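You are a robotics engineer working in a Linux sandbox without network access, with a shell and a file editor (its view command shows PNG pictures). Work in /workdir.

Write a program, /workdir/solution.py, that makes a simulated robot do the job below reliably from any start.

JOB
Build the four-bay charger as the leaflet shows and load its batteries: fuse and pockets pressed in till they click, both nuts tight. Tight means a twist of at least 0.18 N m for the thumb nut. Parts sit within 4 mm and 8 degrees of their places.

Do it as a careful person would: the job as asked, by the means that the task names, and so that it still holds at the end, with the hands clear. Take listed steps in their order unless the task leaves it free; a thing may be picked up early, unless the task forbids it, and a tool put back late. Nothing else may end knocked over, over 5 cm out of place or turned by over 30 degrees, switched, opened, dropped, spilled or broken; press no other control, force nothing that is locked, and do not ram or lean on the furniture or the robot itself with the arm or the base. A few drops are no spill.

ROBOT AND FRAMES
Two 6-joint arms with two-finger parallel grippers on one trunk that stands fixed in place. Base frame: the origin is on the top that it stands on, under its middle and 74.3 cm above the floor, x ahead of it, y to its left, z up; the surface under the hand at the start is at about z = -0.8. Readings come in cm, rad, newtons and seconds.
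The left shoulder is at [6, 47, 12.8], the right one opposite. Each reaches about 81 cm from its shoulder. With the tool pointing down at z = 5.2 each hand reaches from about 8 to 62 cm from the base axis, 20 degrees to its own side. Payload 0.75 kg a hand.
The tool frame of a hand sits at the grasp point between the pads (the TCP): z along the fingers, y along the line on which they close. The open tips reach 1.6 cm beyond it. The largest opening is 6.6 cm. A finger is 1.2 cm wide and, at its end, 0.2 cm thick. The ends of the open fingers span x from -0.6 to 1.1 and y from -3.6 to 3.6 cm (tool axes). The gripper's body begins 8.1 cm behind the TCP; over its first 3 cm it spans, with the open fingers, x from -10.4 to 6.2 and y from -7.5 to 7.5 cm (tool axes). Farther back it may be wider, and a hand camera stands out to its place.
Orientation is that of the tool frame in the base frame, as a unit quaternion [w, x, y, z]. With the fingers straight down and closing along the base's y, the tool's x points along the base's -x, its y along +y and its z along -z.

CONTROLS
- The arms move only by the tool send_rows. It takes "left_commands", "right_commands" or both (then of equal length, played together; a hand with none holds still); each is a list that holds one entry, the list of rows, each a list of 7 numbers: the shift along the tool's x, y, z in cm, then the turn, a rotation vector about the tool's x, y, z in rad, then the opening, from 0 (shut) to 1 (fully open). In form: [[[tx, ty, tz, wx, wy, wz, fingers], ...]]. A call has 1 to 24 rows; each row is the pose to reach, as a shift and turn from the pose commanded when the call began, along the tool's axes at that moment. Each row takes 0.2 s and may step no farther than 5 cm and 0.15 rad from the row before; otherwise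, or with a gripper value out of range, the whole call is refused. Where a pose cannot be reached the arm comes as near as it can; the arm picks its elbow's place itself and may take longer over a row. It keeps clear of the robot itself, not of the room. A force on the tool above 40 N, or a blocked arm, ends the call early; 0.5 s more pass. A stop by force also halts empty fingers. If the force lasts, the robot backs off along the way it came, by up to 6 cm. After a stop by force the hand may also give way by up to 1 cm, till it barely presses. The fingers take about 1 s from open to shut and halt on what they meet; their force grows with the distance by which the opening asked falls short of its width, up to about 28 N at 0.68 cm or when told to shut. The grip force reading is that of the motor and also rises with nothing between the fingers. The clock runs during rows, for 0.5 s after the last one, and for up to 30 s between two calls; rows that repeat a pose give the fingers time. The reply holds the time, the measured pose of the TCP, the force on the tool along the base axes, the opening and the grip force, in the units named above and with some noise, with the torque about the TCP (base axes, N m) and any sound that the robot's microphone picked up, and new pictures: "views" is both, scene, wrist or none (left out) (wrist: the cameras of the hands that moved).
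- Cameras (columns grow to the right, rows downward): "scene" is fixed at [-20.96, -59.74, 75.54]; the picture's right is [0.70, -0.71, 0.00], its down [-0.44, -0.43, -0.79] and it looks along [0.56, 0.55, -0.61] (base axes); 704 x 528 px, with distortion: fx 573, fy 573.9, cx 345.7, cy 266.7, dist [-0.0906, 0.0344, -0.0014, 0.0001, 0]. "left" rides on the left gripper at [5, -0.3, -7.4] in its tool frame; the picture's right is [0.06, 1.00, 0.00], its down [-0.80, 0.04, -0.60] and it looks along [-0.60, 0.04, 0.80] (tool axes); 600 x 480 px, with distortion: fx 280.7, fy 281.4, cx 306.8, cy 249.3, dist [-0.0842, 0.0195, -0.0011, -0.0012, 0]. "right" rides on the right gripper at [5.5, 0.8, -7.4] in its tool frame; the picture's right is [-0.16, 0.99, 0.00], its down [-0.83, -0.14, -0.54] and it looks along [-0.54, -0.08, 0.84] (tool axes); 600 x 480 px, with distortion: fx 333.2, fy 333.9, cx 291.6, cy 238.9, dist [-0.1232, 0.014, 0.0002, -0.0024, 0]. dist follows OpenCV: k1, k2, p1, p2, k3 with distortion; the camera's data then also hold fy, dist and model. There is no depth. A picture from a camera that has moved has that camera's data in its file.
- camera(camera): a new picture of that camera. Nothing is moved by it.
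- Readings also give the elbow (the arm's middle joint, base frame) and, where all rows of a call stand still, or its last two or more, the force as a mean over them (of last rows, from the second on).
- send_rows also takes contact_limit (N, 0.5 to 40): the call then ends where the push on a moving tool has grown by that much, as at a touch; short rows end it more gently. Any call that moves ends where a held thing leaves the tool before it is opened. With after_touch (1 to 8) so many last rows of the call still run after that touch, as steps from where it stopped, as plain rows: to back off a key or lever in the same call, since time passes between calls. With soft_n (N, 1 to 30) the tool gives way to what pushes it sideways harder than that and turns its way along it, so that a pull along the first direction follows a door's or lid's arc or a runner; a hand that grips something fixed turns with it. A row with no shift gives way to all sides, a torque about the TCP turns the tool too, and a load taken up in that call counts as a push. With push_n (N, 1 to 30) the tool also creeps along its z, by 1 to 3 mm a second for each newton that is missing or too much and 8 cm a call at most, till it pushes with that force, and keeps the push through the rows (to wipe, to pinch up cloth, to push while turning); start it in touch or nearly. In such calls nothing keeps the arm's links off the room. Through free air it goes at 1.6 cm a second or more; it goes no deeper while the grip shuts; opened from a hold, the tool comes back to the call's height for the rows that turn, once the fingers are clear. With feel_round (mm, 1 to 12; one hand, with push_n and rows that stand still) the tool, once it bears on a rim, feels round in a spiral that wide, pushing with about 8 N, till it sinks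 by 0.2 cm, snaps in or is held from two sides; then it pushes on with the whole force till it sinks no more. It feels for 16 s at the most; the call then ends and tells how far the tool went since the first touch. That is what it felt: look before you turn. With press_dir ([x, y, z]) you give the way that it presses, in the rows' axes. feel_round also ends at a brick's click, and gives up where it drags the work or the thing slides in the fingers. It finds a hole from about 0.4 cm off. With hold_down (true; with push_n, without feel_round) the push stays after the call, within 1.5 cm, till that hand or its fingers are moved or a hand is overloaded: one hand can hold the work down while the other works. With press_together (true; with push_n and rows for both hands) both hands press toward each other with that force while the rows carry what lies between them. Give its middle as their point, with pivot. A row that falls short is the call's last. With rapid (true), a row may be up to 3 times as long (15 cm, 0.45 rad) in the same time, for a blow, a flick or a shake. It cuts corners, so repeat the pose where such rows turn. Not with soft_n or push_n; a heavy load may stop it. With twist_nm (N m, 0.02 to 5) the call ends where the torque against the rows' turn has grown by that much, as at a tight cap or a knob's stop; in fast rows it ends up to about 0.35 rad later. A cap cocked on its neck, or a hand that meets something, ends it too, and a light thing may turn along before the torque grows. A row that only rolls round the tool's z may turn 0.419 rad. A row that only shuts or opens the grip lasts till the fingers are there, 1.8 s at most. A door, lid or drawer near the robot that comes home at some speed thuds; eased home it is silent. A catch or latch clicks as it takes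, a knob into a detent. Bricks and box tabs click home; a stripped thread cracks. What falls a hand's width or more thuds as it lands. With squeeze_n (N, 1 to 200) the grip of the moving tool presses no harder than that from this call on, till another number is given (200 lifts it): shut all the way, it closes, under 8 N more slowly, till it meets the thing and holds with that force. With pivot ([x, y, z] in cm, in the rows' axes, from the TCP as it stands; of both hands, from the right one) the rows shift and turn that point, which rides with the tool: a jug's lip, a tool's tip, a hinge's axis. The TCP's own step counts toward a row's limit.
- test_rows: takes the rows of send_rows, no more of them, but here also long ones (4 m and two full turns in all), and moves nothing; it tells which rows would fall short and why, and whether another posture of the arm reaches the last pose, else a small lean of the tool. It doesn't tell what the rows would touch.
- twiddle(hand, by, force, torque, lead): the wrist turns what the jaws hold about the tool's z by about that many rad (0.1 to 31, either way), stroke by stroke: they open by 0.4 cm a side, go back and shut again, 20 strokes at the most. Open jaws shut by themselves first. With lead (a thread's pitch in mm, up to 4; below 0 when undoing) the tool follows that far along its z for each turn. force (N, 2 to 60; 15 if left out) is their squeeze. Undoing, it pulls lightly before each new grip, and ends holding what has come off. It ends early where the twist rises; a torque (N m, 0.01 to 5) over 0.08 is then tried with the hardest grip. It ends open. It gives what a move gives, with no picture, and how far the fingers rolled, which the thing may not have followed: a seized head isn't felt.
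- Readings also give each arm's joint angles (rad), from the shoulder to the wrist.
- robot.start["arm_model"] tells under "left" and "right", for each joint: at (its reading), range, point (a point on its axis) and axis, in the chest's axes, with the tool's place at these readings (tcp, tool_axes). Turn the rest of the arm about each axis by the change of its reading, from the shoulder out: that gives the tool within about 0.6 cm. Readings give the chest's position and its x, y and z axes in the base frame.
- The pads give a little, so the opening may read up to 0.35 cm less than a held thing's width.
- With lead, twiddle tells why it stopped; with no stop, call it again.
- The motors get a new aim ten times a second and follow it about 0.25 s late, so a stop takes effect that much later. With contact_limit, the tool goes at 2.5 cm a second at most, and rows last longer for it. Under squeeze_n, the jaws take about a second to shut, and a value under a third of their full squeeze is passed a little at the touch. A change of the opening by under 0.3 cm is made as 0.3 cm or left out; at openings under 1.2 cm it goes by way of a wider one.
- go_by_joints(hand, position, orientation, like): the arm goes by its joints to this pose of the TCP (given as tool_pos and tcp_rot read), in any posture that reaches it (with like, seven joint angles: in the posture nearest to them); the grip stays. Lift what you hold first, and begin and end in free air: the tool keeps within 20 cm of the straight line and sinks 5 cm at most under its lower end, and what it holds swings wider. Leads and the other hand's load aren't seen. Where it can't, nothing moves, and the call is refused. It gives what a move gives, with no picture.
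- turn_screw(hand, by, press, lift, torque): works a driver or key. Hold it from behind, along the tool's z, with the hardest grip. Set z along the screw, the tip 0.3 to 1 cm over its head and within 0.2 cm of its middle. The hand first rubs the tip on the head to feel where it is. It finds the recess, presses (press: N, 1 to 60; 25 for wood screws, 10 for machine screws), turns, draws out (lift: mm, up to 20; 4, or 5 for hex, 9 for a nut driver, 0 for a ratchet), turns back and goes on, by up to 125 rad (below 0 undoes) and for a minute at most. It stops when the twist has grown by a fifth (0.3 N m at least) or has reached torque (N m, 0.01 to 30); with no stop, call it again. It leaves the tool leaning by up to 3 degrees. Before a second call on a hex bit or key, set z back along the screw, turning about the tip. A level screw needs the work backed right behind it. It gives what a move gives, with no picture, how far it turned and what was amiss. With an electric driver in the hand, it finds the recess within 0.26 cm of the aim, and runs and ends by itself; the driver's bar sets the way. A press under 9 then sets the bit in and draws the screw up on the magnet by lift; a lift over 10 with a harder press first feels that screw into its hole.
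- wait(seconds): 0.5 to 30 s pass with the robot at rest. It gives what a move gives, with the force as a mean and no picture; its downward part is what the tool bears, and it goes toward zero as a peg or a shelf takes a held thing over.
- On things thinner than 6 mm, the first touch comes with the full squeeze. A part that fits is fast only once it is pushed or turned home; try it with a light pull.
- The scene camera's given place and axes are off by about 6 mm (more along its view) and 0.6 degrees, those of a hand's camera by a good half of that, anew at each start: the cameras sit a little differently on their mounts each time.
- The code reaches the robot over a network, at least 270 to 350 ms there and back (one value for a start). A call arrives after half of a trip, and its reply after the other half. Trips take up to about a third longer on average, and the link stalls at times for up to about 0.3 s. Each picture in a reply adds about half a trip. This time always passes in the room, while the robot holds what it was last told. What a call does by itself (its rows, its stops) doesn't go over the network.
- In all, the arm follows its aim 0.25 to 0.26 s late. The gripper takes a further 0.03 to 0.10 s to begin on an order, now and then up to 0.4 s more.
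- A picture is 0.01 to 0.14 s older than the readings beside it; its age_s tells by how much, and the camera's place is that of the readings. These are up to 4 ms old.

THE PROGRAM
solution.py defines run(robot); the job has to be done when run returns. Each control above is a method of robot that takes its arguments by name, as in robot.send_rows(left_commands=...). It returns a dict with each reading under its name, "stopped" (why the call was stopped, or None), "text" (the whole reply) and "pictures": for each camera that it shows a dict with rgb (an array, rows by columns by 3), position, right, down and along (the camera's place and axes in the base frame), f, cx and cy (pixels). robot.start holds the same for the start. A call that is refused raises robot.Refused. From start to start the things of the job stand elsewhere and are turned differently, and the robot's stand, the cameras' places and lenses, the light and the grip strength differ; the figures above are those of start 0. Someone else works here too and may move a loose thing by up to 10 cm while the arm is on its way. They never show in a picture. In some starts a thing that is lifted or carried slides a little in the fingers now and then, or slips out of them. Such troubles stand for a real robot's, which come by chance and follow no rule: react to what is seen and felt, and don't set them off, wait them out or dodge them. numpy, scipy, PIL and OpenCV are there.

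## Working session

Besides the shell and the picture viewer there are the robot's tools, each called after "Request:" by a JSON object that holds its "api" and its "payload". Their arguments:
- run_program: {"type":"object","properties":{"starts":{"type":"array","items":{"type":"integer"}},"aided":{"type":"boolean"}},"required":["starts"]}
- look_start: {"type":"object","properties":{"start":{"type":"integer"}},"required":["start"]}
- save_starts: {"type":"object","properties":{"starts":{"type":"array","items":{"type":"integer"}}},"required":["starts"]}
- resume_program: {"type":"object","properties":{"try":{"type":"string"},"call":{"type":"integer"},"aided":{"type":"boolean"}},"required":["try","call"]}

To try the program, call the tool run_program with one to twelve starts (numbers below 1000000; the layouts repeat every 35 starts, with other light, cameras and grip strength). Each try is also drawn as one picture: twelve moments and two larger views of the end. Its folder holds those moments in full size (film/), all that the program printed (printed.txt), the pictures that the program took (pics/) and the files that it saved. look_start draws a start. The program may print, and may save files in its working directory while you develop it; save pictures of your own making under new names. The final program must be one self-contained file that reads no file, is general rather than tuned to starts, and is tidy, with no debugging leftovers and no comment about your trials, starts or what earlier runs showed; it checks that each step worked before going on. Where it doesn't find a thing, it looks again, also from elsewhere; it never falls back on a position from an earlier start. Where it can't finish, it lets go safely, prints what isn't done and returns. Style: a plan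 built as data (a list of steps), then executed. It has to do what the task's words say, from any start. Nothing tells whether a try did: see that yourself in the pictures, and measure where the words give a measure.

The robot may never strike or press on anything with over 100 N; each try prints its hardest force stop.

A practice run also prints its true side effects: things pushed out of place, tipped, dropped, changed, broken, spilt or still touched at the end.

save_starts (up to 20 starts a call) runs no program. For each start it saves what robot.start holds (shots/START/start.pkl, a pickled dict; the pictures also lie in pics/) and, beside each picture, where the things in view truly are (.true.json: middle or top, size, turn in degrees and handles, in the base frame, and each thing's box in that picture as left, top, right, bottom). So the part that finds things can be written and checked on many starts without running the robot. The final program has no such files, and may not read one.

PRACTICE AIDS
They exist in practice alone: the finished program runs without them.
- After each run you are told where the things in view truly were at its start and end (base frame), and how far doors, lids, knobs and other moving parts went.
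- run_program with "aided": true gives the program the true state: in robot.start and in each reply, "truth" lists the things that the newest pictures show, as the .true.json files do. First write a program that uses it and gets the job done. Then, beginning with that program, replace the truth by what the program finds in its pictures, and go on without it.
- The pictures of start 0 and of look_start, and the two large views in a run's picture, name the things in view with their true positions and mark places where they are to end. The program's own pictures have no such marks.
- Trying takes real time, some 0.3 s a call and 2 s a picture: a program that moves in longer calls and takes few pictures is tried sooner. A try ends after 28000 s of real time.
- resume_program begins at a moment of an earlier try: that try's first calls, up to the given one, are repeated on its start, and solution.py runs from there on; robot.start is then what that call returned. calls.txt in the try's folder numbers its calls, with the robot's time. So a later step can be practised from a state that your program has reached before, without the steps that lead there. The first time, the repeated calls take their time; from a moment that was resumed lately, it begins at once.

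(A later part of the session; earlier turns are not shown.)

```bash
cd /workdir && cat src/m_work.py | head -420
```

```text
# --------------------------------------------------------------------------
# The plan, and fitting one part
# --------------------------------------------------------------------------

@dataclass(frozen=True)
class Step:
    """One part: its kind, what it goes onto, its seat there, the seat's depth, and how it is made fast."""
    kind: Kind
    base: Kind
    seat: tuple
    depth: float
    fastening: str = "lower"
    approach: float = 2.5    # cm above the rim from which it comes straight down
    which: int = 0           # which one of the bases of that kind
    lean: float = 6.0        # degrees by which it may lean in its seat
    stand: "Step" = None     # where it can be stood for a new grip, if it cannot stand on the bench


PLAN = [
    *(Step(CARD, CHASSIS, (*seat, PLATE), 0.97) for seat in CARD_SEATS),
    Step(SUPPLY, CHASSIS, (*SUPPLY_SEAT, PLATE), 0.76),
    Step(CAPACITOR, CHASSIS, (*CAPACITOR_SEAT, PLATE), 0.89),
    Step(FAN, CHASSIS, (*FAN_SEAT, PLATE), 0.96),
    Step(FUSE, CHASSIS, (*FUSE_SEAT, PLATE), 1.17, "press", stand=Step(FUSE, HOLDER, (0, 0, RACK_FLOOR), 1.0, lean=18)),
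    Step(COVER, CHASSIS, (0, 0, PLATE), 1.3, approach=7.5),
    *(Step(NUT, STUD, (0, 0, 0), 1.3, "screw", 3.8, which) for which in range(len(STUDS))),
    *(Step(POCKET, COVER, (*bay, COVER_TOP - POCKET_FOOT), POCKET_FOOT, "press") for bay in BAYS),
    *(Step(PACK, COVER, (*bay, COVER_TOP - POCKET_FOOT + POCKET_FLOOR), 2.17) for bay in BAYS),
]


class Fitting:
    """Carries out one step of the plan."""

    TRIES = 30
    UPRIGHT = 18 * DEG
    TIGHT = 0.3    # N m on a nut; the job's 0.18 and a margin for the friction in the reading
    PLAY = spread((0.1, 0.04, 0.1), (1, 2, 1))      # how a thing may sit in the fingers that have just shut on it
    SLIDE = spread((0.15, 0.01, 0.15), (0.3, 3, 0.3))     # how it may have slid there since the last look
    NUDGE = spread((0.15, 0.15, 0), (0, 0, 0.7))    # how the work may have slid on the bench

    def __init__(self, lookout, step):
        self.lookout, self.world, self.rig, self.step = lookout, lookout.world, lookout.rig, step
        self.base = self.world.present(step.base)[step.which]
        self.thing = self.move = self.arm = self.watcher = self.doubted = None
        self.shunned, self.clicks, self.work_lost, self.setbacks = [], self.rig.clicks, False, 0

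    # ---- where things are

    @property
    def seat(self):
        return self.base.pose @ pose(np.array(self.step.seat) * self.rig.belief.size)

    @property
    def rim(self):
        return self.step.depth * self.rig.belief.size

    @property
    def target(self):
        return self.seat if self.move.final else self.move.target

    @property
    def height(self):
        return self.thing.pose[2, 3] - self.target[2, 3]

    @property
    def foot(self):
        """The middle of the held thing's underside, in the tool's frame."""
        return self.thing.frame.local.value[:3, 3]

    @property
    def heel(self):
        """How far above the seat the highest point of the thing's underside is."""
        shell = self.thing.kind.shell
        return self.thing.body.points(shell[shell[:, 2] < 0.01])[:, 2].max() - self.seat[2, 3]

    @property
    def straight(self):
        return angle(self.thing.pose[:3, 2], Z) < self.step.lean * DEG

    @property
    def entered(self):
        offset = between(nearest_twin(self.thing, self.seat), self.thing.pose)
        return (norm(offset[:2]) < min(0.2 * self.thing.body.radius, 0.6) and -1 < offset[2] < self.rim - 0.17
                and norm(offset[3:]) < 30 * DEG)

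    @property
    def seated(self):
        return norm(between(self.seat, self.thing.pose)[:3]) < 0.3 and self.straight and self.heel < 0.45

    @property
    def work(self):
        return self.world.work if self.base.fitted else self.base

    @property
    def loose(self):
        return [thing for thing in self.world.present(self.step.kind) if not thing.fitted]

    @property
    def steepest(self):
        """How far the fingers may lean at the seat: a nut is turned, and a started part pressed home, from above."""
        if self.step.fastening == "screw":
            return 4 * DEG
        return self.UPRIGHT if self.step.fastening == "press" and self.thing and self.entered else STEEPEST

    def above(self, height):
        """The tool's pose at which the held thing is so far above its target."""
        return shifted(self.target, height * Z) @ inverse(self.thing.frame.local.value)

    def opening_at(self, tool):
        """The opening that leaves the fingers most room between the thing and its neighbours."""
        clutter = self.world.clutter(but=self.thing)
        openings = np.minimum(self.move.width + np.array([2.0, 1.6, 1.2, 0.9, 0.7]), FULL_OPENING)
        return max(openings, key=lambda opening: round(min(
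            (opening - self.move.width) / 2, clutter.gaps(placed_balls(tool, self.arm.hand_balls(opening))).min()), 1))

    def views(self):
        return [arm.look() for arm in (self.watcher, self.arm) if arm]

    def sees(self, views, thing, leniency=0.0):
        """In how many of the views the thing is found where it should be; the cover's edges are faint."""
        least, fewest = {COVER: (0.33, 25), STUD: (0.55, 10), NUT: (0.42, 12)}.get(thing.kind, (0.42, 25))
        return sum(bool(self.world.sight(view, thing, least - leniency, fewest)) for view in views)

    def sees_load(self, views, slid=1.0):
        for wider, leniency in ((slid, 0.0), (9, 0.09)):
            self.thing.frame.loosen(wider * self.SLIDE, self.arm.tool.pose @ pose(PINCH))
            if self.sees(views, self.thing, leniency):
                return True
        return False

    def look_at_load(self, views, slid=1.0):
        if not self.sees_load(views, slid):
            raise Trouble("it is not to be seen in the fingers")

    def look_at_work(self, views):
        self.work_lost = not self.sees(views[::-1], self.work) and self.step.kind is not COVER
        if self.work_lost:
            raise Trouble("the work is not where it was")
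        if self.base.kind is STUD and self.arm.held:
            self.sees(views, self.base)

    def look_at_both(self, slid=1.0):
        views = self.views()
        self.look_at_work(views)
        self.look_at_load(views, slid)

    def call_watcher(self):
        """Has the other hand look on from the side, from where a thing's height and lean show best."""
        arm, other, seated = self.arm, self.rig.other(self.arm), self.above(0)
        reserved = [arm.balls(arm.angles_for(tool)) + (0, 0, 0, 2)
                    for tool in (arm.tool.pose, seated, seated @ pose(-BACK_OFF * Z))]
        views = self.lookout.look_across(other, self.thing, 1, reserved)
        self.thing.frame.loosen(self.SLIDE, arm.tool.pose @ pose(PINCH))
        self.sees(views, self.work)
        self.watcher = other if self.sees(views, self.thing) else None
        if self.step.kind is PACK and not self.world.read_label(self.thing, views):
            raise Trouble("it is the wrong way round")

    # ---- the parts of a carry

    def grasp(self):
        arm, thing, move = self.arm, self.thing, self.move
        arm.opening = self.opening_at(thing.pose @ move.grip)
        self.lookout.go(arm, arm.angles_for(thing.pose @ move.grip @ pose(-BACK_OFF * Z)))
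        views = [arm.look()]
        if not self.sees(views, thing):
            self.world.lose(thing)
            raise Trouble("it is not where it was")
        for neighbour in self.loose:
            if 0 < norm(neighbour.body.middle - thing.body.middle) < 3.2:
                self.sees(views, neighbour)
        tool = thing.pose @ move.grip
        arm.opening = self.opening_at(tool)
        near = tool @ pose(-0.6 * BACK_OFF * Z)
        arm.glide(near)
        arm.settle(arm.angles_for(near), PINCH, (arm.opening - move.width) / 8)
        arm.glide(tool, 0.5)
        if arm.tool.pose[2, 3] > tool[2, 3] + 0.6:
            raise Trouble("the fingers came down on something")
        self.shut_at(tool)
        self.seize()

    def shut_at(self, tool, tolerance=0.12):
        arm, width = self.arm, self.move.width
        short = arm.tool.pose[2, 3] - tool[2, 3]
        if short > tolerance:
            arm.dip(PINCH, short)
        arm.set_opening(0)
        if abs(arm.width + 0.1 - width) > 0.2 + 0.06 * width:
            arm.set_opening(self.opening_at(tool))
            self.world.lose(self.thing)
            raise Trouble("the fingers did not get hold of it")

    def seize(self):
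        """The fingers centre the thing and square it up; along their pads it stays as it was."""
        pinch, grip = self.arm.tool.pose @ pose(PINCH), self.move.grip @ pose(PINCH)
        offset = between(pinch, self.thing.pose @ grip) * (1, 0, 1, 0, 1, 0)
        self.thing.frame.put(self.arm.tool, pinch @ nudge(offset) @ inverse(grip), self.PLAY, pinch)
        self.arm.held = self.thing

    def lift(self):
        self.arm.glide(shifted(self.arm.tool.pose, 3 * Z), 0.5)
        self.look_at_load(self.views())

    def set_down(self):
        arm = self.arm
        self.lookout.go(arm, arm.angles_for(self.above(3)))
        self.look_at_load(self.views())
        if self.step.kind in (PACK, CARD, FAN):
            self.call_watcher()
        arm.glide(self.above(1.2), 0.5)
        arm.glide(self.above(0), 0.3)
        arm.dip(self.foot, max(self.height, 0) + 0.1)
        if self.height > 0.3:
            arm.dip(self.foot, 0.3)
        if self.height > 0.5:
            raise Trouble("something is in the way where it was to stand")
        self.release(self.rig.belief.table)
        aside = (self.thing.pose - self.target)[:3, 3] * (1, 1, 0)
        self.thing.frame.put(self.rig.belief.table, shifted(self.target, aside), RESTING)

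    def insert(self):
        """Lines the thing up over its seat and brings it past the rim."""
        arm = self.arm
        self.lookout.go(arm, arm.angles_for(self.above(self.rim + self.step.approach)))
        views = self.views()
        self.look_at_work(views)
        seen = self.sees_load(views)
        self.call_watcher()
        if not (seen or self.watcher):
            raise Trouble("it is not to be seen in the fingers")

        def poise():
            return arm.poised(self.above(self.rim), self.foot, 1.0)

        arm.glide(arm.chain.tool(poise()), 0.5)
        arm.settle(poise(), self.foot, 0.08)
        self.look_at_both(0.1)
        arm.settle(poise(), self.foot, 0.04)
        self.pass_rim()
        self.world.chassis.frame.loosen(self.NUDGE)
        self.look_at_both()
        if not (self.entered and (self.straight or self.heel < self.rim - 0.1)):
            raise Trouble("it came down on the rim")

    def pass_rim(self):
        """Goes down, and stirs where the thing catches.  A nut would tip in the fingers if it were pushed hard."""
        sturdy, before = self.base.kind is not STUD, self.height
        self.arm.dip(self.foot, max(before - self.rim, 0) + sturdy * max(0.4, 0.28 * self.rim))
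        for stir in (0.08, 0.13, 0.2):
            if self.height > self.rim - (0.2 if sturdy else 0.35):
                depth, before = np.clip(before - self.height, 0.12, 0.35), self.height
                self.arm.dip(self.foot, depth, stir)
        if sturdy and not self.entered:
            self.arm.push(8, feel_round=3)

    def lower(self):
        self.arm.glide(self.above(-0.15), 0.3)
        if self.height > 0.2:
            self.arm.dip(self.foot, 0.4, 0.12)
        if self.height > 0.2:
            self.arm.push(10, feel_round=3)
        self.thing.fast = True

    def press(self):
        """Pushes the thing in lightly; with upright fingers, on till it clicks."""
        for force in (18, 30) if angle(self.move.grip[:3, 2], -Z) < self.UPRIGHT else (12,):
            self.arm.push(force)
            self.thing.fast = self.rig.clicks > self.clicks
            if self.thing.fast:
                break

    def regrip(self, roll, point):
        """Takes the nut anew, with the last joint at `roll` and a point of the tool on the nut's axis."""
        arm = self.arm
        arm.set_opening(self.move.width + 1.4)
        if not arm.aim_known:
            arm.renew_aim()
        arm.roll(roll - arm.joints.true[5], twist_nm=0.25)
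        self.world.chassis.frame.loosen(0.5 * self.NUDGE)
        self.sees([arm.look()], self.work)
        angles = np.append(arm.angles_for(shifted(self.seat @ self.move.grip, 0.1 * Z))[:5], roll)
        tool = arm.chain.tool(angles) @ arm.tool.local.value @ pose(-point)
        arm.glide(tool, 0.5)
        self.shut_at(tool, 0.35)

    def tighten(self, roll):
        """Turns the nut in small steps, past where the pads bite best on its rim; returns the highest twist."""
        arm, pivot, highest = self.arm, PINCH * X, 0.0
        self.regrip(roll, pivot)
        for _ in range(14):
            arm.play([arm.chain.solve(arm.chain.tool(arm.aim) @ pose(pivot) @ turned(0.05 * Z) @ pose(-pivot))])
            highest = max(highest, arm.twist)
            if highest > self.TIGHT or arm.width < self.move.width - 0.3:
                break
        return highest

    def screw(self):
        """Spins the nut down stroke by stroke, and tightens it where it resists."""
        arm, enough = self.arm, self.TIGHT
        self.let_be(self.base.frame)
        self.thing.frame.put(self.base.frame, self.seat, spread((0.03, 0.03, 0.3), 1))
        first, last = arm.free_rolls(arm.joints.true, self.world.clutter(arm, self.thing))
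        for _ in range(int(55 / max(last - first, 0.8)) + 8):
            self.regrip(first, 0 * X)
            resisted = arm.roll(last - first, twist_nm=0.12)["stopped"]
            if arm.width < self.move.width - 0.5:
                raise Trouble("the fingers slid off it")
            if resisted:
                twist = self.tighten(first)
                self.thing.fast = twist > enough
                if self.thing.fast:
                    break
                enough = max(enough - 0.04 * (twist > 0.15), 0.22)
        self.world.chassis.frame.loosen(self.NUDGE)

    def let_be(self, support):
        """From now on the thing goes with what it stands on."""
        self.thing.frame.attach(support)
        self.arm.held, self.arm.joints.load = None, 0.0

    def release(self, support):
        arm = self.arm
        self.let_be(support)
        arm.relax()
        arm.set_opening(self.opening_at(arm.tool.pose))
        arm.glide(arm.tool.pose @ pose(-BACK_OFF * Z))

    def check(self):
        """A click or a tight thread tells that the thing sits in its seat; else looks, in doubt from several sides."""
        thing, views, felt = self.thing, self.views(), self.seated
        if thing.fast and self.step.fastening != "lower":
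            self.sees(views[::-1], self.work)
            thing.frame.put(self.base.frame, nearest_twin(thing, self.seat), spread(0.05, 0.5))
            thing.fitted = True
            return
        lean = 0.67 * self.step.lean / thing.kind.model.radius
        thing.frame.loosen(spread((0.07, 0.07, 0.2 if self.watcher else 0.07), lean))
        self.look_at_work(views)
        if self.sees(views, thing) < len(views) or thing.fast and not (self.seated and (felt or self.watcher)):
            if not self.lookout.study(thing, [self.seat, thing.pose]):
                self.world.lose(thing)
        thing.fitted = thing.found and thing.fast and self.seated

    # ---- the whole step

    def choose(self):
        """The part that is easiest to bring to the seat, and its next carry; first of all one that could topple."""
        lift, options = self.rim + self.step.approach, []
        loose = sorted(self.loose, key=lambda thing: thing is not self.thing)
        urgent = [thing for thing in loose if self.arm and thing is self.arm.held
                  or norm(thing.body.middle - self.seat[:3, 3]) < thing.body.radius + 3]
        for thing in urgent[:1] or loose:
            started = thing is self.thing and self.entered
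            seats = nearest_twin(thing, self.seat)[None] if started else self.seat @ thing.kind.twins
            move = Planner(self.world, thing, self.shunned).plan(seats, lift, self.steepest)
            options += [(move, thing)] * math.isfinite(move.cost)
            if thing is self.thing and move.cost < Planner.HOPELESS:
                break
        if not options:
            self.doubted = loose[0] if loose and self.setbacks % 3 == 2 else None
            raise Trouble("no grip brings it to its seat" if loose else "it is not to be found")
        self.move, self.thing = min(options, key=lambda option: option[0].cost + 8 * self.world.in_slot(option[1]))
        self.arm = self.move.arm
        if self.move.final:
            twin = inverse(self.move.target) @ self.seat
            self.thing.frame.relabel(twin)
            self.move.grip = inverse(twin) @ self.move.grip

    def carry(self):
        self.watcher = None
        self.choose()
        stand = self.step.stand
        if self.move.cost > Planner.HOPELESS and stand and self.world.present(stand.base) and not self.arm.held:
            Fitting(self.lookout, stand).run()
            self.thing.fast = self.thing.fitted = False
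            return
        if not self.arm.held:
            self.grasp()
            if not (self.move.final and self.entered):
                self.lift()
        if not self.move.final:
            self.set_down()
            return
        if not self.entered:
            self.insert()
        getattr(self, self.step.fastening)()
        self.release(self.base.frame)
        self.check()

    def put_away(self):
        self.watcher, planner = None, Planner(self.world, self.thing)
        self.move = planner.detour(np.full_like(planner.taking, np.inf))
        if np.isinf(self.move.cost):
            raise Trouble(f"there is no place to put the {self.step.kind.name} down")
        self.set_down()

    def recover(self):
        """Gets the hand clear, and finds again whatever has gone astray."""
        arm, thing = self.arm, self.doubted or self.thing
        if arm:
            if arm.held and arm.width < 0.08:
                self.world.lose(arm.held)
                arm.held = None
            self.work_lost |= norm(arm.tool.pose[:3, 3] - self.world.chassis.pose[:3, 3]) < 16
            arm.rise(self.world.clutter(arm, thing))
        if arm and arm.held:
            if not (self.sees_load([arm.look()]) or self.lookout.study(thing, [thing.pose])):
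                print(f"The {thing.kind.name} is felt in the fingers, but not seen.")
        elif self.doubted:
            self.world.lose(thing)
        self.doubted = None
        if self.work_lost:
            self.lookout.find_work()
            self.work_lost = False
        if thing and not thing.found or not self.loose:
            least = max(SURE - 0.03 * self.setbacks, DOUBTFUL - 0.03)
            self.lookout.find(self.step.kind, thing and thing.body.middle, least)
```

```bash
cd /workdir && sed -n 420,440p src/m_work.py; cat src/n_run.py; cat tools/tr.py; cat tools/rp.py; cat tools/stub.sh tools/build.sh tools/lg.sh tools/ev.sh
```

```text
    def run(self):
        """Carries and recovers in turn; each setback makes it trust the map of unknown things a little less."""
        action = self.carry
        for _ in range(self.TRIES):
            self.world.terrain.doubt = min(0.15 * self.setbacks, 1.0)
            try:
                action()
                action = self.carry
            except FAULTS as trouble:
                print(f"The {self.step.kind.name}: {trouble}.")
                self.shunned += [self.move] * bool(self.move)
                action, self.setbacks = self.recover, self.setbacks + 1
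            if self.thing and self.thing.fitted:
                return
        raise Trouble(f"the {self.step.kind.name} could not be fitted")

def tidy_up(lookout, fitting):
    """Sets down what a hand still holds, and takes both hands away."""
    for arm in sorted(lookout.rig.arms, key=lambda one: not one.held) * 3:
        try:
            if arm.held:
                fitting.put_away()
            arm.rise(lookout.world.clutter(arm))
            lookout.park(arm)
        except FAULTS as trouble:
            print(f"While tidying up: {trouble}.")


def run(robot):
    lookout, fitting, done = Lookout(World(Rig(robot))), None, 0
    try:
        lookout.survey()
        for step in PLAN:
            fitting = Fitting(lookout, step)
            fitting.run()
            done += 1
        print("The charger is built and loaded.")
    except FAULTS as trouble:
        print(f"Stopped: {trouble}.  Not fitted: {', '.join(step.kind.name for step in PLAN[done:])}.")
    tidy_up(lookout, fitting)
"""dev only: logging hooks and a driver with checkpoints"""
from x import *
import dev,traceback
IMS=[];ROB=[None];LOG=open('log.txt','w')
def log(*a):print('%4d'%ROB[0].n,*a,file=LOG,flush=True)
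SAID=['']
def say(*a):
    log('!!',*a)
    if isinstance(sys.exc_info()[1],FAULTS[1:]):traceback.print_exc(-3,LOG)
    if a!=SAID[0]:print(ROB[0].n,*a)
    SAID[0]=a
dev.print=say;Fitting.TRIES=18
def hook(cls,name,after=None,before=None):
    g=getattr(cls,name)
    def w(s,*a,**k):
        b=before(s,*a,**k) if before else None
        r=g(s,*a,**k)
        if after:after(s,r,b,*a,**k)
        return r
    setattr(cls,name,w)
LAST=[None];_fit=dev.fit
def fit2(*a,**k):LAST[:]=[_fit(*a,**k),a];return LAST[0]
MODELS={id(v.model):k for k,v in vars(dev).items() if isinstance(v,Kind)};MODELS.update({id(m):k for k,m in FINGERS.items()});SIG=open('sights.pkl','wb')
pb=lambda b:(MODELS[id(b.model)],b.pose,b.size)
dev.fit=fit2
NAMES={'chassis':'charger chassis','cover':'charger cover','card':'circuit card','fan':'cooling fan','nut':'thumb nut','pack':'training pack','pocket':'battery pocket'}
def truth(t):
    T=[x for x in ROB[0].last.get('truth',[])+(TR[:-60:-1] if isinstance(t,_T) else []) if x['name']==NAMES.get(t.kind.name,t.kind.name)]
    if not T:return ''
    m=t.body.middle;x=min(T,key=lambda x:norm(m-x['centre']));return '' if norm(m-x['centre'])>6 else 'T%s t%d'%((10*(m-x['centre'])).round().astype(int),x.get('tilt',0))
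def a_sight(s,r,b,view,t,*a):
    if not s.terrain:return
    F=LAST[0];log('   sight',view.arm.side[0],t.kind.name,'ok' if r else 'FAIL','%.2f n%d s%.1f'%(F.match,F.points,F.strain),f(between(b,t.frame.local.value)),truth(t))
    A=LAST[1];pickle.dump((ROB[0].n,view.k,pb(A[1]),A[2],[pb(x) for x in A[3]]),SIG);SIG.flush()
    cv2.imwrite('o_%04d_%s_%s.jpg'%(ROB[0].n,view.arm.side[0],t.kind.name[:4]),overlay(view.picture,[F.body],view.fingers,1,False))
TR=[];hook(Arm,'look',lambda s,r,b:(setattr(r,'k',ROB[0].k),TR.extend(ROB[0].last.get('truth',[]))))
hook(World,'sight',a_sight,lambda s,v,t,*a:t.frame.local.value)
hook(Arm,'read',lambda s,r,b,o:setattr(s,'force',np.array(o[s.side+'_ft_force'])))
def part(s):return '%s F%s w%.2f'%(f(between(s.target,s.thing.pose)),s.arm.force.round().astype(int),s.arm.width)
tl=lambda P:round(angle(P[:3,2],-Z)/DEG)
hook(Fitting,'choose',lambda s,r,b:log('CARRY',s.step.kind.name,s.arm.side,'final' if s.move.final else 'via %s'%s.move.target[:2,3].round(),'from',s.thing.pose[:2,3].round(),'tilt',tl(s.thing.pose@s.move.grip),tl(s.target@s.move.grip),'w%.2f cost %.1f'%(s.move.width,s.move.cost)))
hook(Fitting,'grasp',lambda s,r,b:log('  grasp',f(between(s.thing.pose@s.move.grip,s.arm.tool.pose)),'w%.2f'%s.arm.width))
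for n in('insert','lower','press','screw','check'):hook(Fitting,n,lambda s,r,b,n=n:log('  '+n,part(s)))
hook(Fitting,'release',None,lambda s,*a:log('  release',part(s)))
CUR=[None]
hook(Fitting,'choose',None,lambda s:CUR.__setitem__(0,s))
hook(World,'calibrate',lambda s,r,b,*a:s.terrain and log('  work seen in',len(r),truth(s.work)))
class _T:pass
def ft(x,s):t=_T();t.kind=x.kind;t.body=Body(x.kind.model,x.pose,s);return '%.2f %s %s %s'%(x.score,t.body.middle.round(),x.pose[2,:3].round(1),truth(t))
hook(World,'accept',lambda s,r,b,F,*a:s.terrain and log('  search',' | '.join(ft(x,s.belief.size) for x in sorted(F,key=lambda x:-x.score)[:2])))
def b_fallen(s,t,V,spots):save((s,t,V,spots.astype(np.float32),TR[-100:]),ROB[0],'hunt')
hook(World,'fallen',None,b_fallen)
hook(World,'study',lambda s,r,b,t,*a:log('  study',r,part(CUR[0]),truth(t)))
def cur():return part(CUR[0]) if CUR[0] and CUR[0].arm and CUR[0].arm.held else ''
hook(Arm,'dip',lambda s,r,b,p,d,*a:log('   dip %.2f'%d,*a,cur()))
hook(Arm,'settle',lambda s,r,b,g,p,t:log('   settle',ROB[0].n-b,'%.3f'%s.astray(g,p)),lambda s,*a:ROB[0].n)
hook(Arm,'push',lambda s,r,b,*a,**k:log('   push',a,k,cur()))
def a_call(s,r,b,c,**k):
    e=extra(r) if c not in('camera','test_rows') else ''
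    if e:log('   >>',c,e)
hook(Rig,'call',a_call)
def begin(robot,ck=None):
    R=ROB[0]=Rec(robot)
    if ck:
        L,k=restore(glob.glob('/workdir/runs/'+ck+'_*.pkl')[0],R)
    else:
        L,k=Lookout(World(Rig(R))),0;L.survey();save((L,0),R,'0');log('size %.3f missing'%L.rig.belief.size,[t.kind.name for t in L.world.things if not t.found])
    return R,L,k
DROP=[0];RNG=np.random.default_rng();_play=Arm.play
def play2(s,aims,**k):
    if DROP[0] and s.held and sys._getframe(1).f_code.co_name=='travel' and RNG.random()<.75:
        DROP[0]=0;_play(s,aims[:RNG.integers(1,len(aims))]);log('DROP',s.held.kind.name,s.held.body.middle.round());s.set_opening(min(s.width+.6,6.6));s.set_opening(0)
    return _play(s,aims,**k)
Arm.play=play2
def drive(robot,ck=None,until=99,drops=0):
    t0=time.process_time();R,L,k=begin(robot,ck)
    for i in range(k,min(len(PLAN),until)):
        DROP[0]=RNG.random()<drops*(1 if 4<=i<=10 else .5) and i!=8
        log('STEP',i);CUR[0]=Fitting(L,PLAN[i])
        try:CUR[0].run()
        except Trouble as e:
            print('GAVE UP at step',i,e)
            if i==8 or any(a.held for a in L.rig.arms):break
        except Exception:traceback.print_exc(-3,sys.stdout);break
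        save((L,i+1),R,str(i+1))
    else:print('DONE')
    tidy_up(L,CUR[0])
    print('cpu %.0f'%(time.process_time()-t0))
def tn():return [(t['name'][-5:],t['foot_top_z'][0],t['yaw']) for t in ROB[0].camera(camera=CUR[0].arm.side).get('truth',[]) if t['name'] in('thumb nut','charger chassis') and t['centre'][2]>3] if NUTLOG else ''
NUTLOG=0
hook(Fitting,'tighten',lambda s,r,b,*a:log('  tighten %.2f'%r,b,tn()),lambda s,*a:tn())
hook(Arm,'roll',lambda s,r,b,t,**k:k and log('   roll %.1f'%t,'tw %.2f'%s.twist,s.force.round(),s.width,f(between(CUR[0].seat@CUR[0].move.grip,s.tool.pose)),tn()))
"""offline replay from a checkpoint: L,k,R=start(run,step); stops with End at call `until`"""
from calls import *
class End(Exception):pass
class Play:
    class Refused(Exception):pass
    def __init__(s,run,until=1e9):s.L=list(numbered(run));s.n=0;s.until=until;s.i=None;s.start=rec.unpack(rec.load('/workdir/runs/%s/rec.pkl'%run)[0][2])
    def __getattr__(s,c):
        def g(**a):
            if s.i is None:s.i=min([i+1 for i,e in enumerate(s.L) if e[0]==s.n] or [0])
            if s.n>=s.until or s.i>=len(s.L):raise End()
            n,m,_,o=s.L[s.i];s.i+=1;assert m==c,(n,m,c);s.n=n
            if isinstance(o,str):raise s.Refused(o)
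            s.last=o;return rec.unpack(o)
        return g
def start(run,step,until=1e9):
    R=Play(run,until);L,k=restore(glob.glob('/workdir/runs/%s/ck_%d_*.pkl'%(run,step))[0],R);return L,k,R
def upto(run,step,until):
    L,k,R=start(run,step,until);F=Fitting(L,PLAN[k])
    try:F.run()
    except End:pass
    return F
def wrap(cls,name,fn):
    g=getattr(cls,name)
    def w(s,*a,**k):r=g(s,*a,**k);fn(s,r,*a,**k);return r
    setattr(cls,name,w)
def terrain_map(W,k=7):
    H=W.terrain.heights;im=cv2.applyColorMap(np.clip(H*9,0,255).astype(np.uint8),cv2.COLORMAP_JET);im[H==0]=255
    im=cv2.resize(im,None,fx=k,fy=k,interpolation=cv2.INTER_NEAREST)
    for t in W.things:
        if t.found:cv2.polylines(im,[cv2.convexHull((((t.body.points(t.kind.model.corners)[:,:2]-Terrain.CELLS[0,0]+.5)*k)[:,::-1]).astype(np.int32))],True,(0,0,0),1)
    return np.ascontiguousarray(im[::-1,::-1])
def why(W,t):
    P=Planner(W,t);print(t.kind.name,t.pose[:3,3],'taking',np.isfinite(P.taking).sum(1),P.taking.min(1))
    tools=t.pose@P.grips.poses
    for k in np.argsort(tools[:,2,2])[:12:2]:
      for a in W.rig.arms:
        q=a.chain.solve(tools[k]);b=np.vstack([placed_balls(tools[k],a.hand_balls(P.grips.widths[k]+.9)),a.limb_balls(q)]);g=W.terrain.gaps(b);g2=Clutter([P.clutter.boxes]).gaps(b)
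        if a.chain.room(q)>-.1:print('  ',a.side,'room %.2f terrain %.2f(%d) boxes %.2f(%d) floor %.2f'%(a.chain.room(q),g.min(),g.argmin(),g2.min(),g2.argmin(),(b[:,2]-b[:,3]-W.floor).min()))
Arm.aim_age=0
#!/bin/bash
# usage: stub.sh 'python args for tr.drive'
cat > /workdir/solution.py <<F
import os;os.environ['OMP_NUM_THREADS']='1'
import sys;sys.path.insert(0,'/workdir/tools')
import tr
def run(robot):tr.drive(robot,$1)
F
#!/bin/bash
cd /workdir; python - <<'F'
import glob,re
s='\n\n\n'.join(open(f).read().strip('\n') for f in sorted(glob.glob('src/*.py')))+'\n'
open('solution.py','w').write(s);compile(s,'solution.py','exec');print(len(s.split('\n')),'lines')
F
#!/bin/bash
# lg.sh RUN from [to]: compact log
awk -v a=${2:-0} -v b=${3:-99999} '$1>=a && $1<=b' /workdir/runs/$1/log.txt | sed -E 's/ +/ /g; s/\[ /[/g; s/ \]/]/g; s/([0-9])\.([] ])/\1\2/g' | grep -Ev '^ ?[0-9]+ (release|insert|lower|press) ' | cut -c1-${W:-170}
#!/bin/bash
# events only: ev.sh RUN from to
W=${W:-150} ./lg.sh $1 $2 $3 | grep -Ev ' (sight .* ok|settle|roll) '
```

```bash
cd /workdir && cat src/g_arm.py
```

```text
# --------------------------------------------------------------------------
# Moving an arm
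# --------------------------------------------------------------------------

class Trouble(Exception):
    """Something did not go as planned."""


class Refusal(Trouble):
    """The robot did not take a call."""


FAULTS = (Trouble, ArithmeticError, LookupError, ValueError)    # the last three come from searches that find nothing
LEVERS = np.array([50, 50, 35, 22, 22, 12])    # cm that the hand goes for a radian of each joint
HOME = np.array([0.0, -0.5, 1.8, 0.0, 1.5, 0.0])   # the arm drawn in


def stride(first, second):
    """About how far (cm) the hand goes between two sets of joint angles."""
    return norm((second - first) * LEVERS)


def fingers_at(tool, width):
    return [Body(model, tool @ pose(side * width / 2 * Y)) for side, model in FINGERS.items()]


@dataclass(eq=False)
class View:
    """A hand camera's picture and how its arm stood."""
    picture: Picture
    arm: "Arm"
    angles: np.ndarray
    width: float
    load: float

    def __post_init__(self):
        self.picture.white = table_colour(self) if self.pose[2, 3] > 20 and not self.load else self.arm.white
        self.arm.white = 0.8 * self.arm.white + 0.2 * self.picture.white
        other = self.arm.rig.other(self.arm)
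        self.other_fingers = fingers_at(other.tool.pose, other.width)

    def window(self):
        return Window(self.arm, self.fingers)

    @property
    def pose(self):
        joints = self.arm.joints
        return joints.chain.tool(joints.true_for(self.angles, self.load)) @ self.arm.camera.local.value

    @property
    def fingers(self):
        return self.arm.fingers_seen(self.width)


class Arm:
    GIVE = np.array([0.0, 2.8, 2.6, 9.0, 6.0, 0.0]) * 1e-3    # rad by which a motor yields to 1 N m
    LEAD = np.array([2.4, 3.0, 7.3, 2.5, 3.3, 3.0]) * 1e-3    # rad by which an aim must lead to beat friction
    DRAG = np.array([0.0, 1.6, 0.0, 0.0, 0.0, 0.0]) * 1e-3    # and how much more for each N m borne
    SHAKE = np.array([8, 0, 20, 12, 12, 12]) * 1e-3           # rad of a shake that frees all joints but the shoulder
    WOBBLE = spread(0.04, 0.08)                               # what the model of the arm leaves unexplained
    BERTH = 2.0                                               # cm kept from everything on the way

    def __init__(self, rig, side):
        start, belief = rig.robot.start, rig.belief
        self.rig, self.side = rig, side
        self.chain = Chain(start["arm_model"][side], np.array(start["chest position"]))
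        self.joints = Joints(belief, self.chain)
        self.tool = Frame(belief, self.joints, np.eye(4), self.WOBBLE)
        self.held = None
        self.read(start)
        self.lens = Picture(start["pictures"][side])
        self.white = self.lens.white
        self.mount = inverse(self.chain.tool(self.joints.read)) @ self.lens.read_pose
        self.camera = Frame(belief, self.tool, self.mount, spread((0.35, 0.35, 0.7), 0.4))
        self.opening = self.width
        self.guess_aim()

    # ---- readings

    def stand(self, angles, load):
        moved = stride(angles, self.joints.read)
        if moved > 0.05:
            kept = 0.8 * math.exp(-moved / 15)
            self.tool.local.value = nudge(kept * between(np.eye(4), self.tool.local.value))
            self.rig.belief.forget(self.tool.local, (1 - kept ** 2) * self.WOBBLE, kept)
        self.joints.set(angles, load)

    def refined(self, angles, point, place):
        """The joint angles nearest to the given ones at which a point of the tool is at the place read."""
        return angles + np.linalg.pinv(self.shifts(angles, point)) @ (place - carry(self.chain.tool(angles), point))

    def read(self, reply):
        angles = np.array(reply[f"{self.side}_joint angles"])[Chain.MOVING] * self.chain.signs
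        load = self.held.kind.mass if self.held else 0.0
        self.stand(self.refined(angles, 0 * X, reply[f"{self.side}_tool_pos"]), load)
        self.width = reply[f"{self.side}_grip_width"]
        self.twist = -np.array(reply[f"{self.side}_wrist_torque"]) @ self.tool.pose[:3, 2]

    def guess_aim(self):
        """After a call that stopped or steered by itself, the motors' aim is only known roughly."""
        self.lead, self.trim, self.aim_age = np.zeros(6), np.zeros(6), math.inf
        self.aim = self.aim_for(self.joints.true)

    @property
    def aim_known(self):
        """Rows count from the last aim, so small errors add up from call to call."""
        return self.aim_age < 12

    def aim_for(self, true):
        """The joint angles to ask for, so that the arm comes to rest at `true`."""
        return self.joints.reading_for(true) - self.GIVE * self.chain.torques(true, self.joints.load) + self.trim

    @property
    def friction(self):
        return self.LEAD + self.DRAG * np.abs(self.joints.torques)

    def angles_for(self, tool):
        return self.chain.solve(tool @ inverse(self.tool.local.value))

    # ---- shape

    def fingers_seen(self, width):
        """The fingers, in the camera's frame."""
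        return fingers_at(inverse(self.camera.local.value), width)

    def palm_balls(self):
        return np.vstack([PALM_BALLS, [*carry(self.mount, -Z), 1.9]])

    def hand_balls(self, width):
        finger = FINGER_BALLS + (0, width / 2, 0, 0)
        return np.vstack([finger, finger * (1, -1, 1, 1), self.palm_balls()])

    def limb_balls(self, angles):
        """Balls along the upper arm (4), the forearm (7) and the wrist (2)."""
        elbow, wrist, _, _, tool = self.chain.links(angles)
        shoulder = np.broadcast_to(self.chain.shoulder, elbow.shape)
        middles = np.concatenate([np.linspace(shoulder, elbow, 7, axis=-2)[..., 3:, :],
                                  np.linspace(elbow, wrist, 9, axis=-2)[..., 1:, :],
                                  (wrist + 4.5 * tool[..., :3, 2])[..., None, :]], -2)
        radii = np.array([5.0] * 4 + [3.0] * 3 + [3.8] * 6)[:, None]
        return np.concatenate([middles, np.broadcast_to(radii, (*middles.shape[:-1], 1))], -1)

    def load_balls(self):
        """Points on what the hand holds, in the tool's frame."""
        if not self.held:
            return np.zeros((0, 4))
        return dots(carry(self.held.frame.local.value, self.held.kind.shell * self.rig.belief.size))

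    def balls(self, angles):
        return np.vstack([placed_balls(self.chain.tool(angles), self.hand_balls(self.width)), self.limb_balls(angles)])

    def gaps(self, angles, clutter, width=None, loaded=True):
        """For each set of joint angles, the arm's distance from the clutter and from itself."""
        hand = self.hand_balls(max(self.width, self.opening) if width is None else width)
        moved = placed_balls(self.chain.tool(angles), np.vstack([hand, self.load_balls()]) if loaded else hand)
        limbs = self.limb_balls(angles)
        own = ball_gaps(moved[..., 2 * len(FINGER_BALLS):len(hand), :], limbs[..., :10, :])
        return np.minimum(clutter.gaps(np.concatenate([moved, limbs], -2)).min(-1), own)

    # ---- motion

    def call(self, control, **arguments):
        before, reply = self.width, self.rig.call(control, **arguments)
        if self.held and self.width < before - 0.3:
            self.guess_aim()
            raise Trouble("it slipped in the fingers")
        return reply

    def play(self, aims, **options):
        """Sends joint angles as rows; returns the last reply."""
        for first in range(0, len(aims), 24):
            some, origin = aims[first:first + 24], self.chain.tool(self.aim)
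            fingers = float(np.clip(self.opening / FULL_OPENING, 0, 1))
            rows = [[*between(origin, tool).tolist(), fingers] for tool in self.chain.tool(np.array(some))]
            reply = self.call("send_rows", **{f"{self.side}_commands": [rows]}, **options)
            self.aim_age += 1
            for aim in some:
                self.aim, self.lead = aim, np.clip(self.lead + aim - self.aim, -self.friction, self.friction)
            if "out of reach" in reply["text"]:
                self.guess_aim()
                raise Trouble(f"the {self.side} arm does not get there")
            if reply["stopped"] or "push_n" in options:
                self.guess_aim()
                break
        return reply

    def may_reach(self, tool):
        """Asks the robot, which keeps its hands off its own body, whether it would take a pose."""
        origin, goal = self.chain.tool(self.aim), self.chain.tool(self.aim_for(self.angles_for(tool)))
        rows = [[*between(origin, shifted(goal, height * Z)).tolist(), 0.8] for height in (12, -0.4)]
        text = self.rig.call("test_rows", **{f"{self.side}_commands": [rows]})["text"]
        return "the other arm" in text or not re.search(r"no clear posture|\(row 2: the arm would meet", text)

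    def rows_along(self, corners, pace):
        """Joint angles, one set for a row, from the present aim through the corners."""
        aims = [self.aim]
        for corner in corners:
            tools = self.chain.tool(np.linspace(aims[-1], corner, 9))
            steps = 8 * np.array([between(first, second) for first, second in zip(tools, tools[1:])])
            count = int(max(norm(steps[:, :3]).max() / pace, norm(steps[:, 3:]).max() / 0.135)) + 1
            aims += list(np.linspace(aims[-1], corner, count + 1)[1:]) + [corner]
        return aims[1:-1]

    def renew_aim(self):
        """Tells the arm a whole pose again, so that its aim is known."""
        self.guess_aim()
        tool = self.chain.tool(self.aim)
        like = np.insert(self.aim * self.chain.signs, 2, 0.0)
        try:
            reply = self.call("go_by_joints", hand=self.side, position=tool[:3, 3].tolist(), like=like.tolist(),
                              orientation=np.roll(Rotation.from_matrix(tool[:3, :3]).as_quat(), 1).tolist())
            self.aim_age = math.inf if reply["stopped"] else 0
        except Refusal:
            pass

    def route(self, goal, clutter):
        """Corners of a clear way to the goal, from a roadmap whose edges are checked when needed."""
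        ends, random = np.array([self.joints.true, goal]), self.rig.random
        allowed = self.gaps(ends, clutter) - 0.15

        def clear(angles):
            needed = np.minimum(self.BERTH, (allowed + 0.08 * stride(angles[:, None], ends)).min(1))
            return self.gaps(angles, clutter) >= needed

        def passable(first, second):
            line = np.linspace(first, second, int(stride(first, second) / 1.5) + 3)
            return clear(line[1::4]).all() and clear(line).all()

        if passable(*ends):
            return [goal]
        for count, scatter in ((40, 1.0), (100, 6.0), (200, 14.0)):
            shares = np.clip(random.uniform(-0.4, 1.4, (count, 1)), 0, 1)
            tools = self.chain.tool(ends[0] + shares * (ends[1] - ends[0]))
            lifts = random.uniform(0.05, 1, (count, 1))
            tools[:, :3, 3] += lifts * (22 * Z + scatter * random.normal(size=(count, 3)))
            nodes = self.chain.solve(tools)
            nodes[::3, 3:] = (ends[0] + shares * (ends[1] - ends[0]))[::3, 3:]
            nodes[1::3, 3:5] += random.random((len(nodes[1::3]), 1)) * ((0, 1.3) - nodes[1::3, 3:5])
            nodes[::4, 1:3] += random.random((len(nodes[::4]), 1)) * (HOME[1:3] - nodes[::4, 1:3])
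            nodes = np.clip(nodes, self.chain.low + 0.05, self.chain.high - 0.05)
            nodes = np.vstack([ends, nodes[clear(nodes)]])
            lengths, checked = stride(nodes[:, None], nodes) + 3, set()
            for _ in range(150):
                before = dijkstra(lengths, indices=1, return_predecessors=True)[1]
                if before[0] < 0:
                    break
                way = [0]
                while way[-1] != 1:
                    way.append(before[way[-1]])
                for edge in zip(way, way[1:]):
                    if edge not in checked and not passable(*nodes[list(edge)]):
                        lengths[edge] = lengths[edge[::-1]] = 0
                        lengths[[node for node in edge if node > 1]] *= 1.15
                        break
                    checked.add(edge)
                else:
                    return list(nodes[way[1:]])
        raise Trouble(f"the {self.side} arm finds no clear way")

    def travel(self, goal, clutter):
        """Goes round the clutter to the given joint angles."""
        self.trim = np.zeros(6)
        for corner in self.route(goal, clutter):
            if not self.aim_known and self.gaps(self.joints.true, clutter) > 1.5:
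                self.renew_aim()
            rows = self.rows_along([self.aim_for(corner)], 2.5 if self.held else 3.5)
            eased = rows[:-1] + [0.3 * ([self.aim] + rows)[-2] + 0.7 * rows[-1], rows[-1]]
            reply = self.play(eased)
            if reply["stopped"] or stride(self.joints.true, corner) > 5:
                self.guess_aim()
                raise Trouble(f"the {self.side} arm was held up on its way ({reply['stopped']})")

    def glide(self, tool, pace=1.0, **options):
        """Moves the tool straight to a pose, leading each joint by what its friction takes."""
        here = self.tool.pose
        step = between(here, tool)
        count = int(max(norm(step[:3]) / pace, norm(step[3:]) / 0.08)) + 1
        course = self.angles_for(np.array([here @ nudge(step * k / count) for k in range(count + 1)]))
        course = np.clip(np.unwrap(course, axis=0), self.chain.low - 0.02, self.chain.high + 0.02)
        lead, aims = self.lead, []
        for before, angles in zip(course, course[1:]):
            lead = np.where(np.abs(angles - course[0]) > 1e-3, np.sign(angles - before) * self.friction, lead)
            aims.append(self.aim_for(angles) + lead)
        return self.play(self.rows_along(aims[:1], 4.0) + aims[1:], **options)

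    def rise(self, clutter):
        """Goes up, or back along the fingers, as far as that is clear and within reach."""
        here = self.tool.pose
        ways = [unit(Z - lean * here[:3, 2]) * far for far in (6, 3) for lean in ((0, 1) if self.held else (9, 1, 0))]
        for way in ways if here[2, 3] < 20 else ():
            course = self.angles_for(np.array([shifted(here, way * share) for share in np.linspace(0, 1, 7)]))
            gaps = self.gaps(course, clutter, loaded=False)
            if self.chain.room(course).min() > 0 and gaps.min() > min(gaps[0] - 0.1, 0.5):
                self.glide(shifted(here, way), 0.7)
                return

    def shifts(self, angles, point):
        """How a point of the tool moves in the base frame with each joint: 3 x 6."""
        return self.chain.tool(angles)[:3, :3] @ (adjoint(pose(-point)) @ self.chain.jacobian(angles))[:3]

    def poised(self, tool, point, height):
        """The joint angles from which the shoulder alone lowers the point by `height` and the tool into its pose."""
        angles = self.angles_for(tool)
        angles[1] += height / self.shifts(angles, point)[2, 1]
        return angles

    def astray(self, goal, point):
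        """By how much (cm) the point would pass beside its goal if the shoulder alone went on."""
        shifts, miss = self.shifts(goal, point), goal - self.joints.true
        way = shifts @ miss
        twist = (self.chain.axes(goal)[1].T @ miss)[2]
        return math.hypot(norm(way - shifts[:, 1] * way[2] / shifts[2, 1]), 2 * twist)

    def settle(self, goal, point, tolerance):
        """Lets the joints swing out about the goal, where friction would hold them short of it."""
        for count in range(10):
            if self.astray(goal, point) < tolerance * (1 + 0.1 * count):
                break
            aim = self.aim_for(goal)
            self.play([aim - share * self.SHAKE for share in (1, -0.8, 0.64, -0.5, 0.4, -0.3, 0.2, -0.1, 0)])
            self.trim += (goal - self.joints.true) * (self.SHAKE > 0) / (1.5 + 0.5 * count)

    def dip(self, point, depth, stir=0.0):
        """Lowers the point by the shoulder alone, which keeps it in line; the wrist may stir it round meanwhile."""
        shifts = self.shifts(self.joints.true, point)
        shares = np.linspace(0, 1, 24 if stir else int(depth / 0.25) + 2)[:, None]
        aims = self.aim + (self.friction[1] - self.lead[1] - shares * depth / shifts[2, 1]) * np.eye(6)[1]
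        if stir:
            swings = (stir / norm(shifts[:, 3:5].T) + self.LEAD[3:5]) * 2 * np.sqrt(shares * (1 - shares))
            aims[:, 3:5] += swings * np.cos(8 * math.pi * shares + (0, QUARTER))
        self.play(list(aims))

    def roll(self, turn, **options):
        """Turns the last joint alone."""
        shares = np.linspace(0, 1, int(abs(turn) / 0.25) + 2)[1:, None]
        return self.play(list(self.aim + shares * turn * np.eye(6)[5]), **options)

    def free_rolls(self, angles, clutter):
        """The ends of the widest range, up to half a turn, through which the last joint can turn there."""
        rolled = np.tile(angles, (31, 1))
        rolled[:, 5] = np.linspace(self.chain.low[5] + 0.15, self.chain.high[5] - 0.15, len(rolled))
        gaps = clutter.gaps(placed_balls(self.chain.tool(rolled), self.palm_balls())).min(1)
        runs, _ = ndimage.label(gaps > gaps.max() - 1.5)
        first, last = rolled[runs == np.bincount(runs)[1:].argmax() + 1, 5][[0, -1]]
        spare = max(last - first - 3.0, 0) / 2
        return first + spare, last - spare

    def push(self, force, **options):
        """Creeps straight down till the tool presses with that force, then relaxes."""
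        reply = self.play([self.aim] * 6, push_n=force, press_dir=(-self.tool.pose[2, :3]).tolist(), **options)
        self.renew_aim()
        return reply

    def relax(self):
        """Aims at where the arm is, so that it presses on nothing."""
        self.play([self.aim_for(self.joints.true)])
        self.lead = np.zeros(6)

    def set_opening(self, opening):
        """Moves the fingers.  Their jolt frees the joints, which would creep on if they were still led."""
        if stride(0, self.lead) > 0.3:
            self.play([self.aim - self.lead])
        self.opening = opening
        self.play([self.aim] * 2)

    def look(self):
        picture = Picture(self.call("camera", camera=self.side)["pictures"][self.side])
        self.stand(self.refined(self.joints.read, self.mount[:3, 3], picture.read_pose[:3, 3]), self.joints.load)
        return View(picture, self, self.joints.read, self.width, self.joints.load)


class Rig:
    """The robot's two arms and the filter that they share."""

    def __init__(self, robot):
        self.robot, self.belief, self.random = robot, Belief(), np.random.default_rng(0)
        self.arms, self.clicks = [Arm(self, side) for side in ("left", "right")], 0

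    def call(self, control, **arguments):
        try:
            reply = getattr(self.robot, control)(**arguments)
        except self.robot.Refused as refusal:
            raise Refusal(f"{control} was refused ({refusal})") from refusal
        self.clicks += bool(re.search(r"heard:.*(click|snap)", reply.get("text", "")))
        for arm in self.arms:
            if f"{arm.side}_joint angles" in reply:
                arm.read(reply)
        return reply

    @property
    def free_arms(self):
        return [arm for arm in self.arms if not arm.held]

    def other(self, arm):
        return self.arms[arm is self.arms[0]]
```

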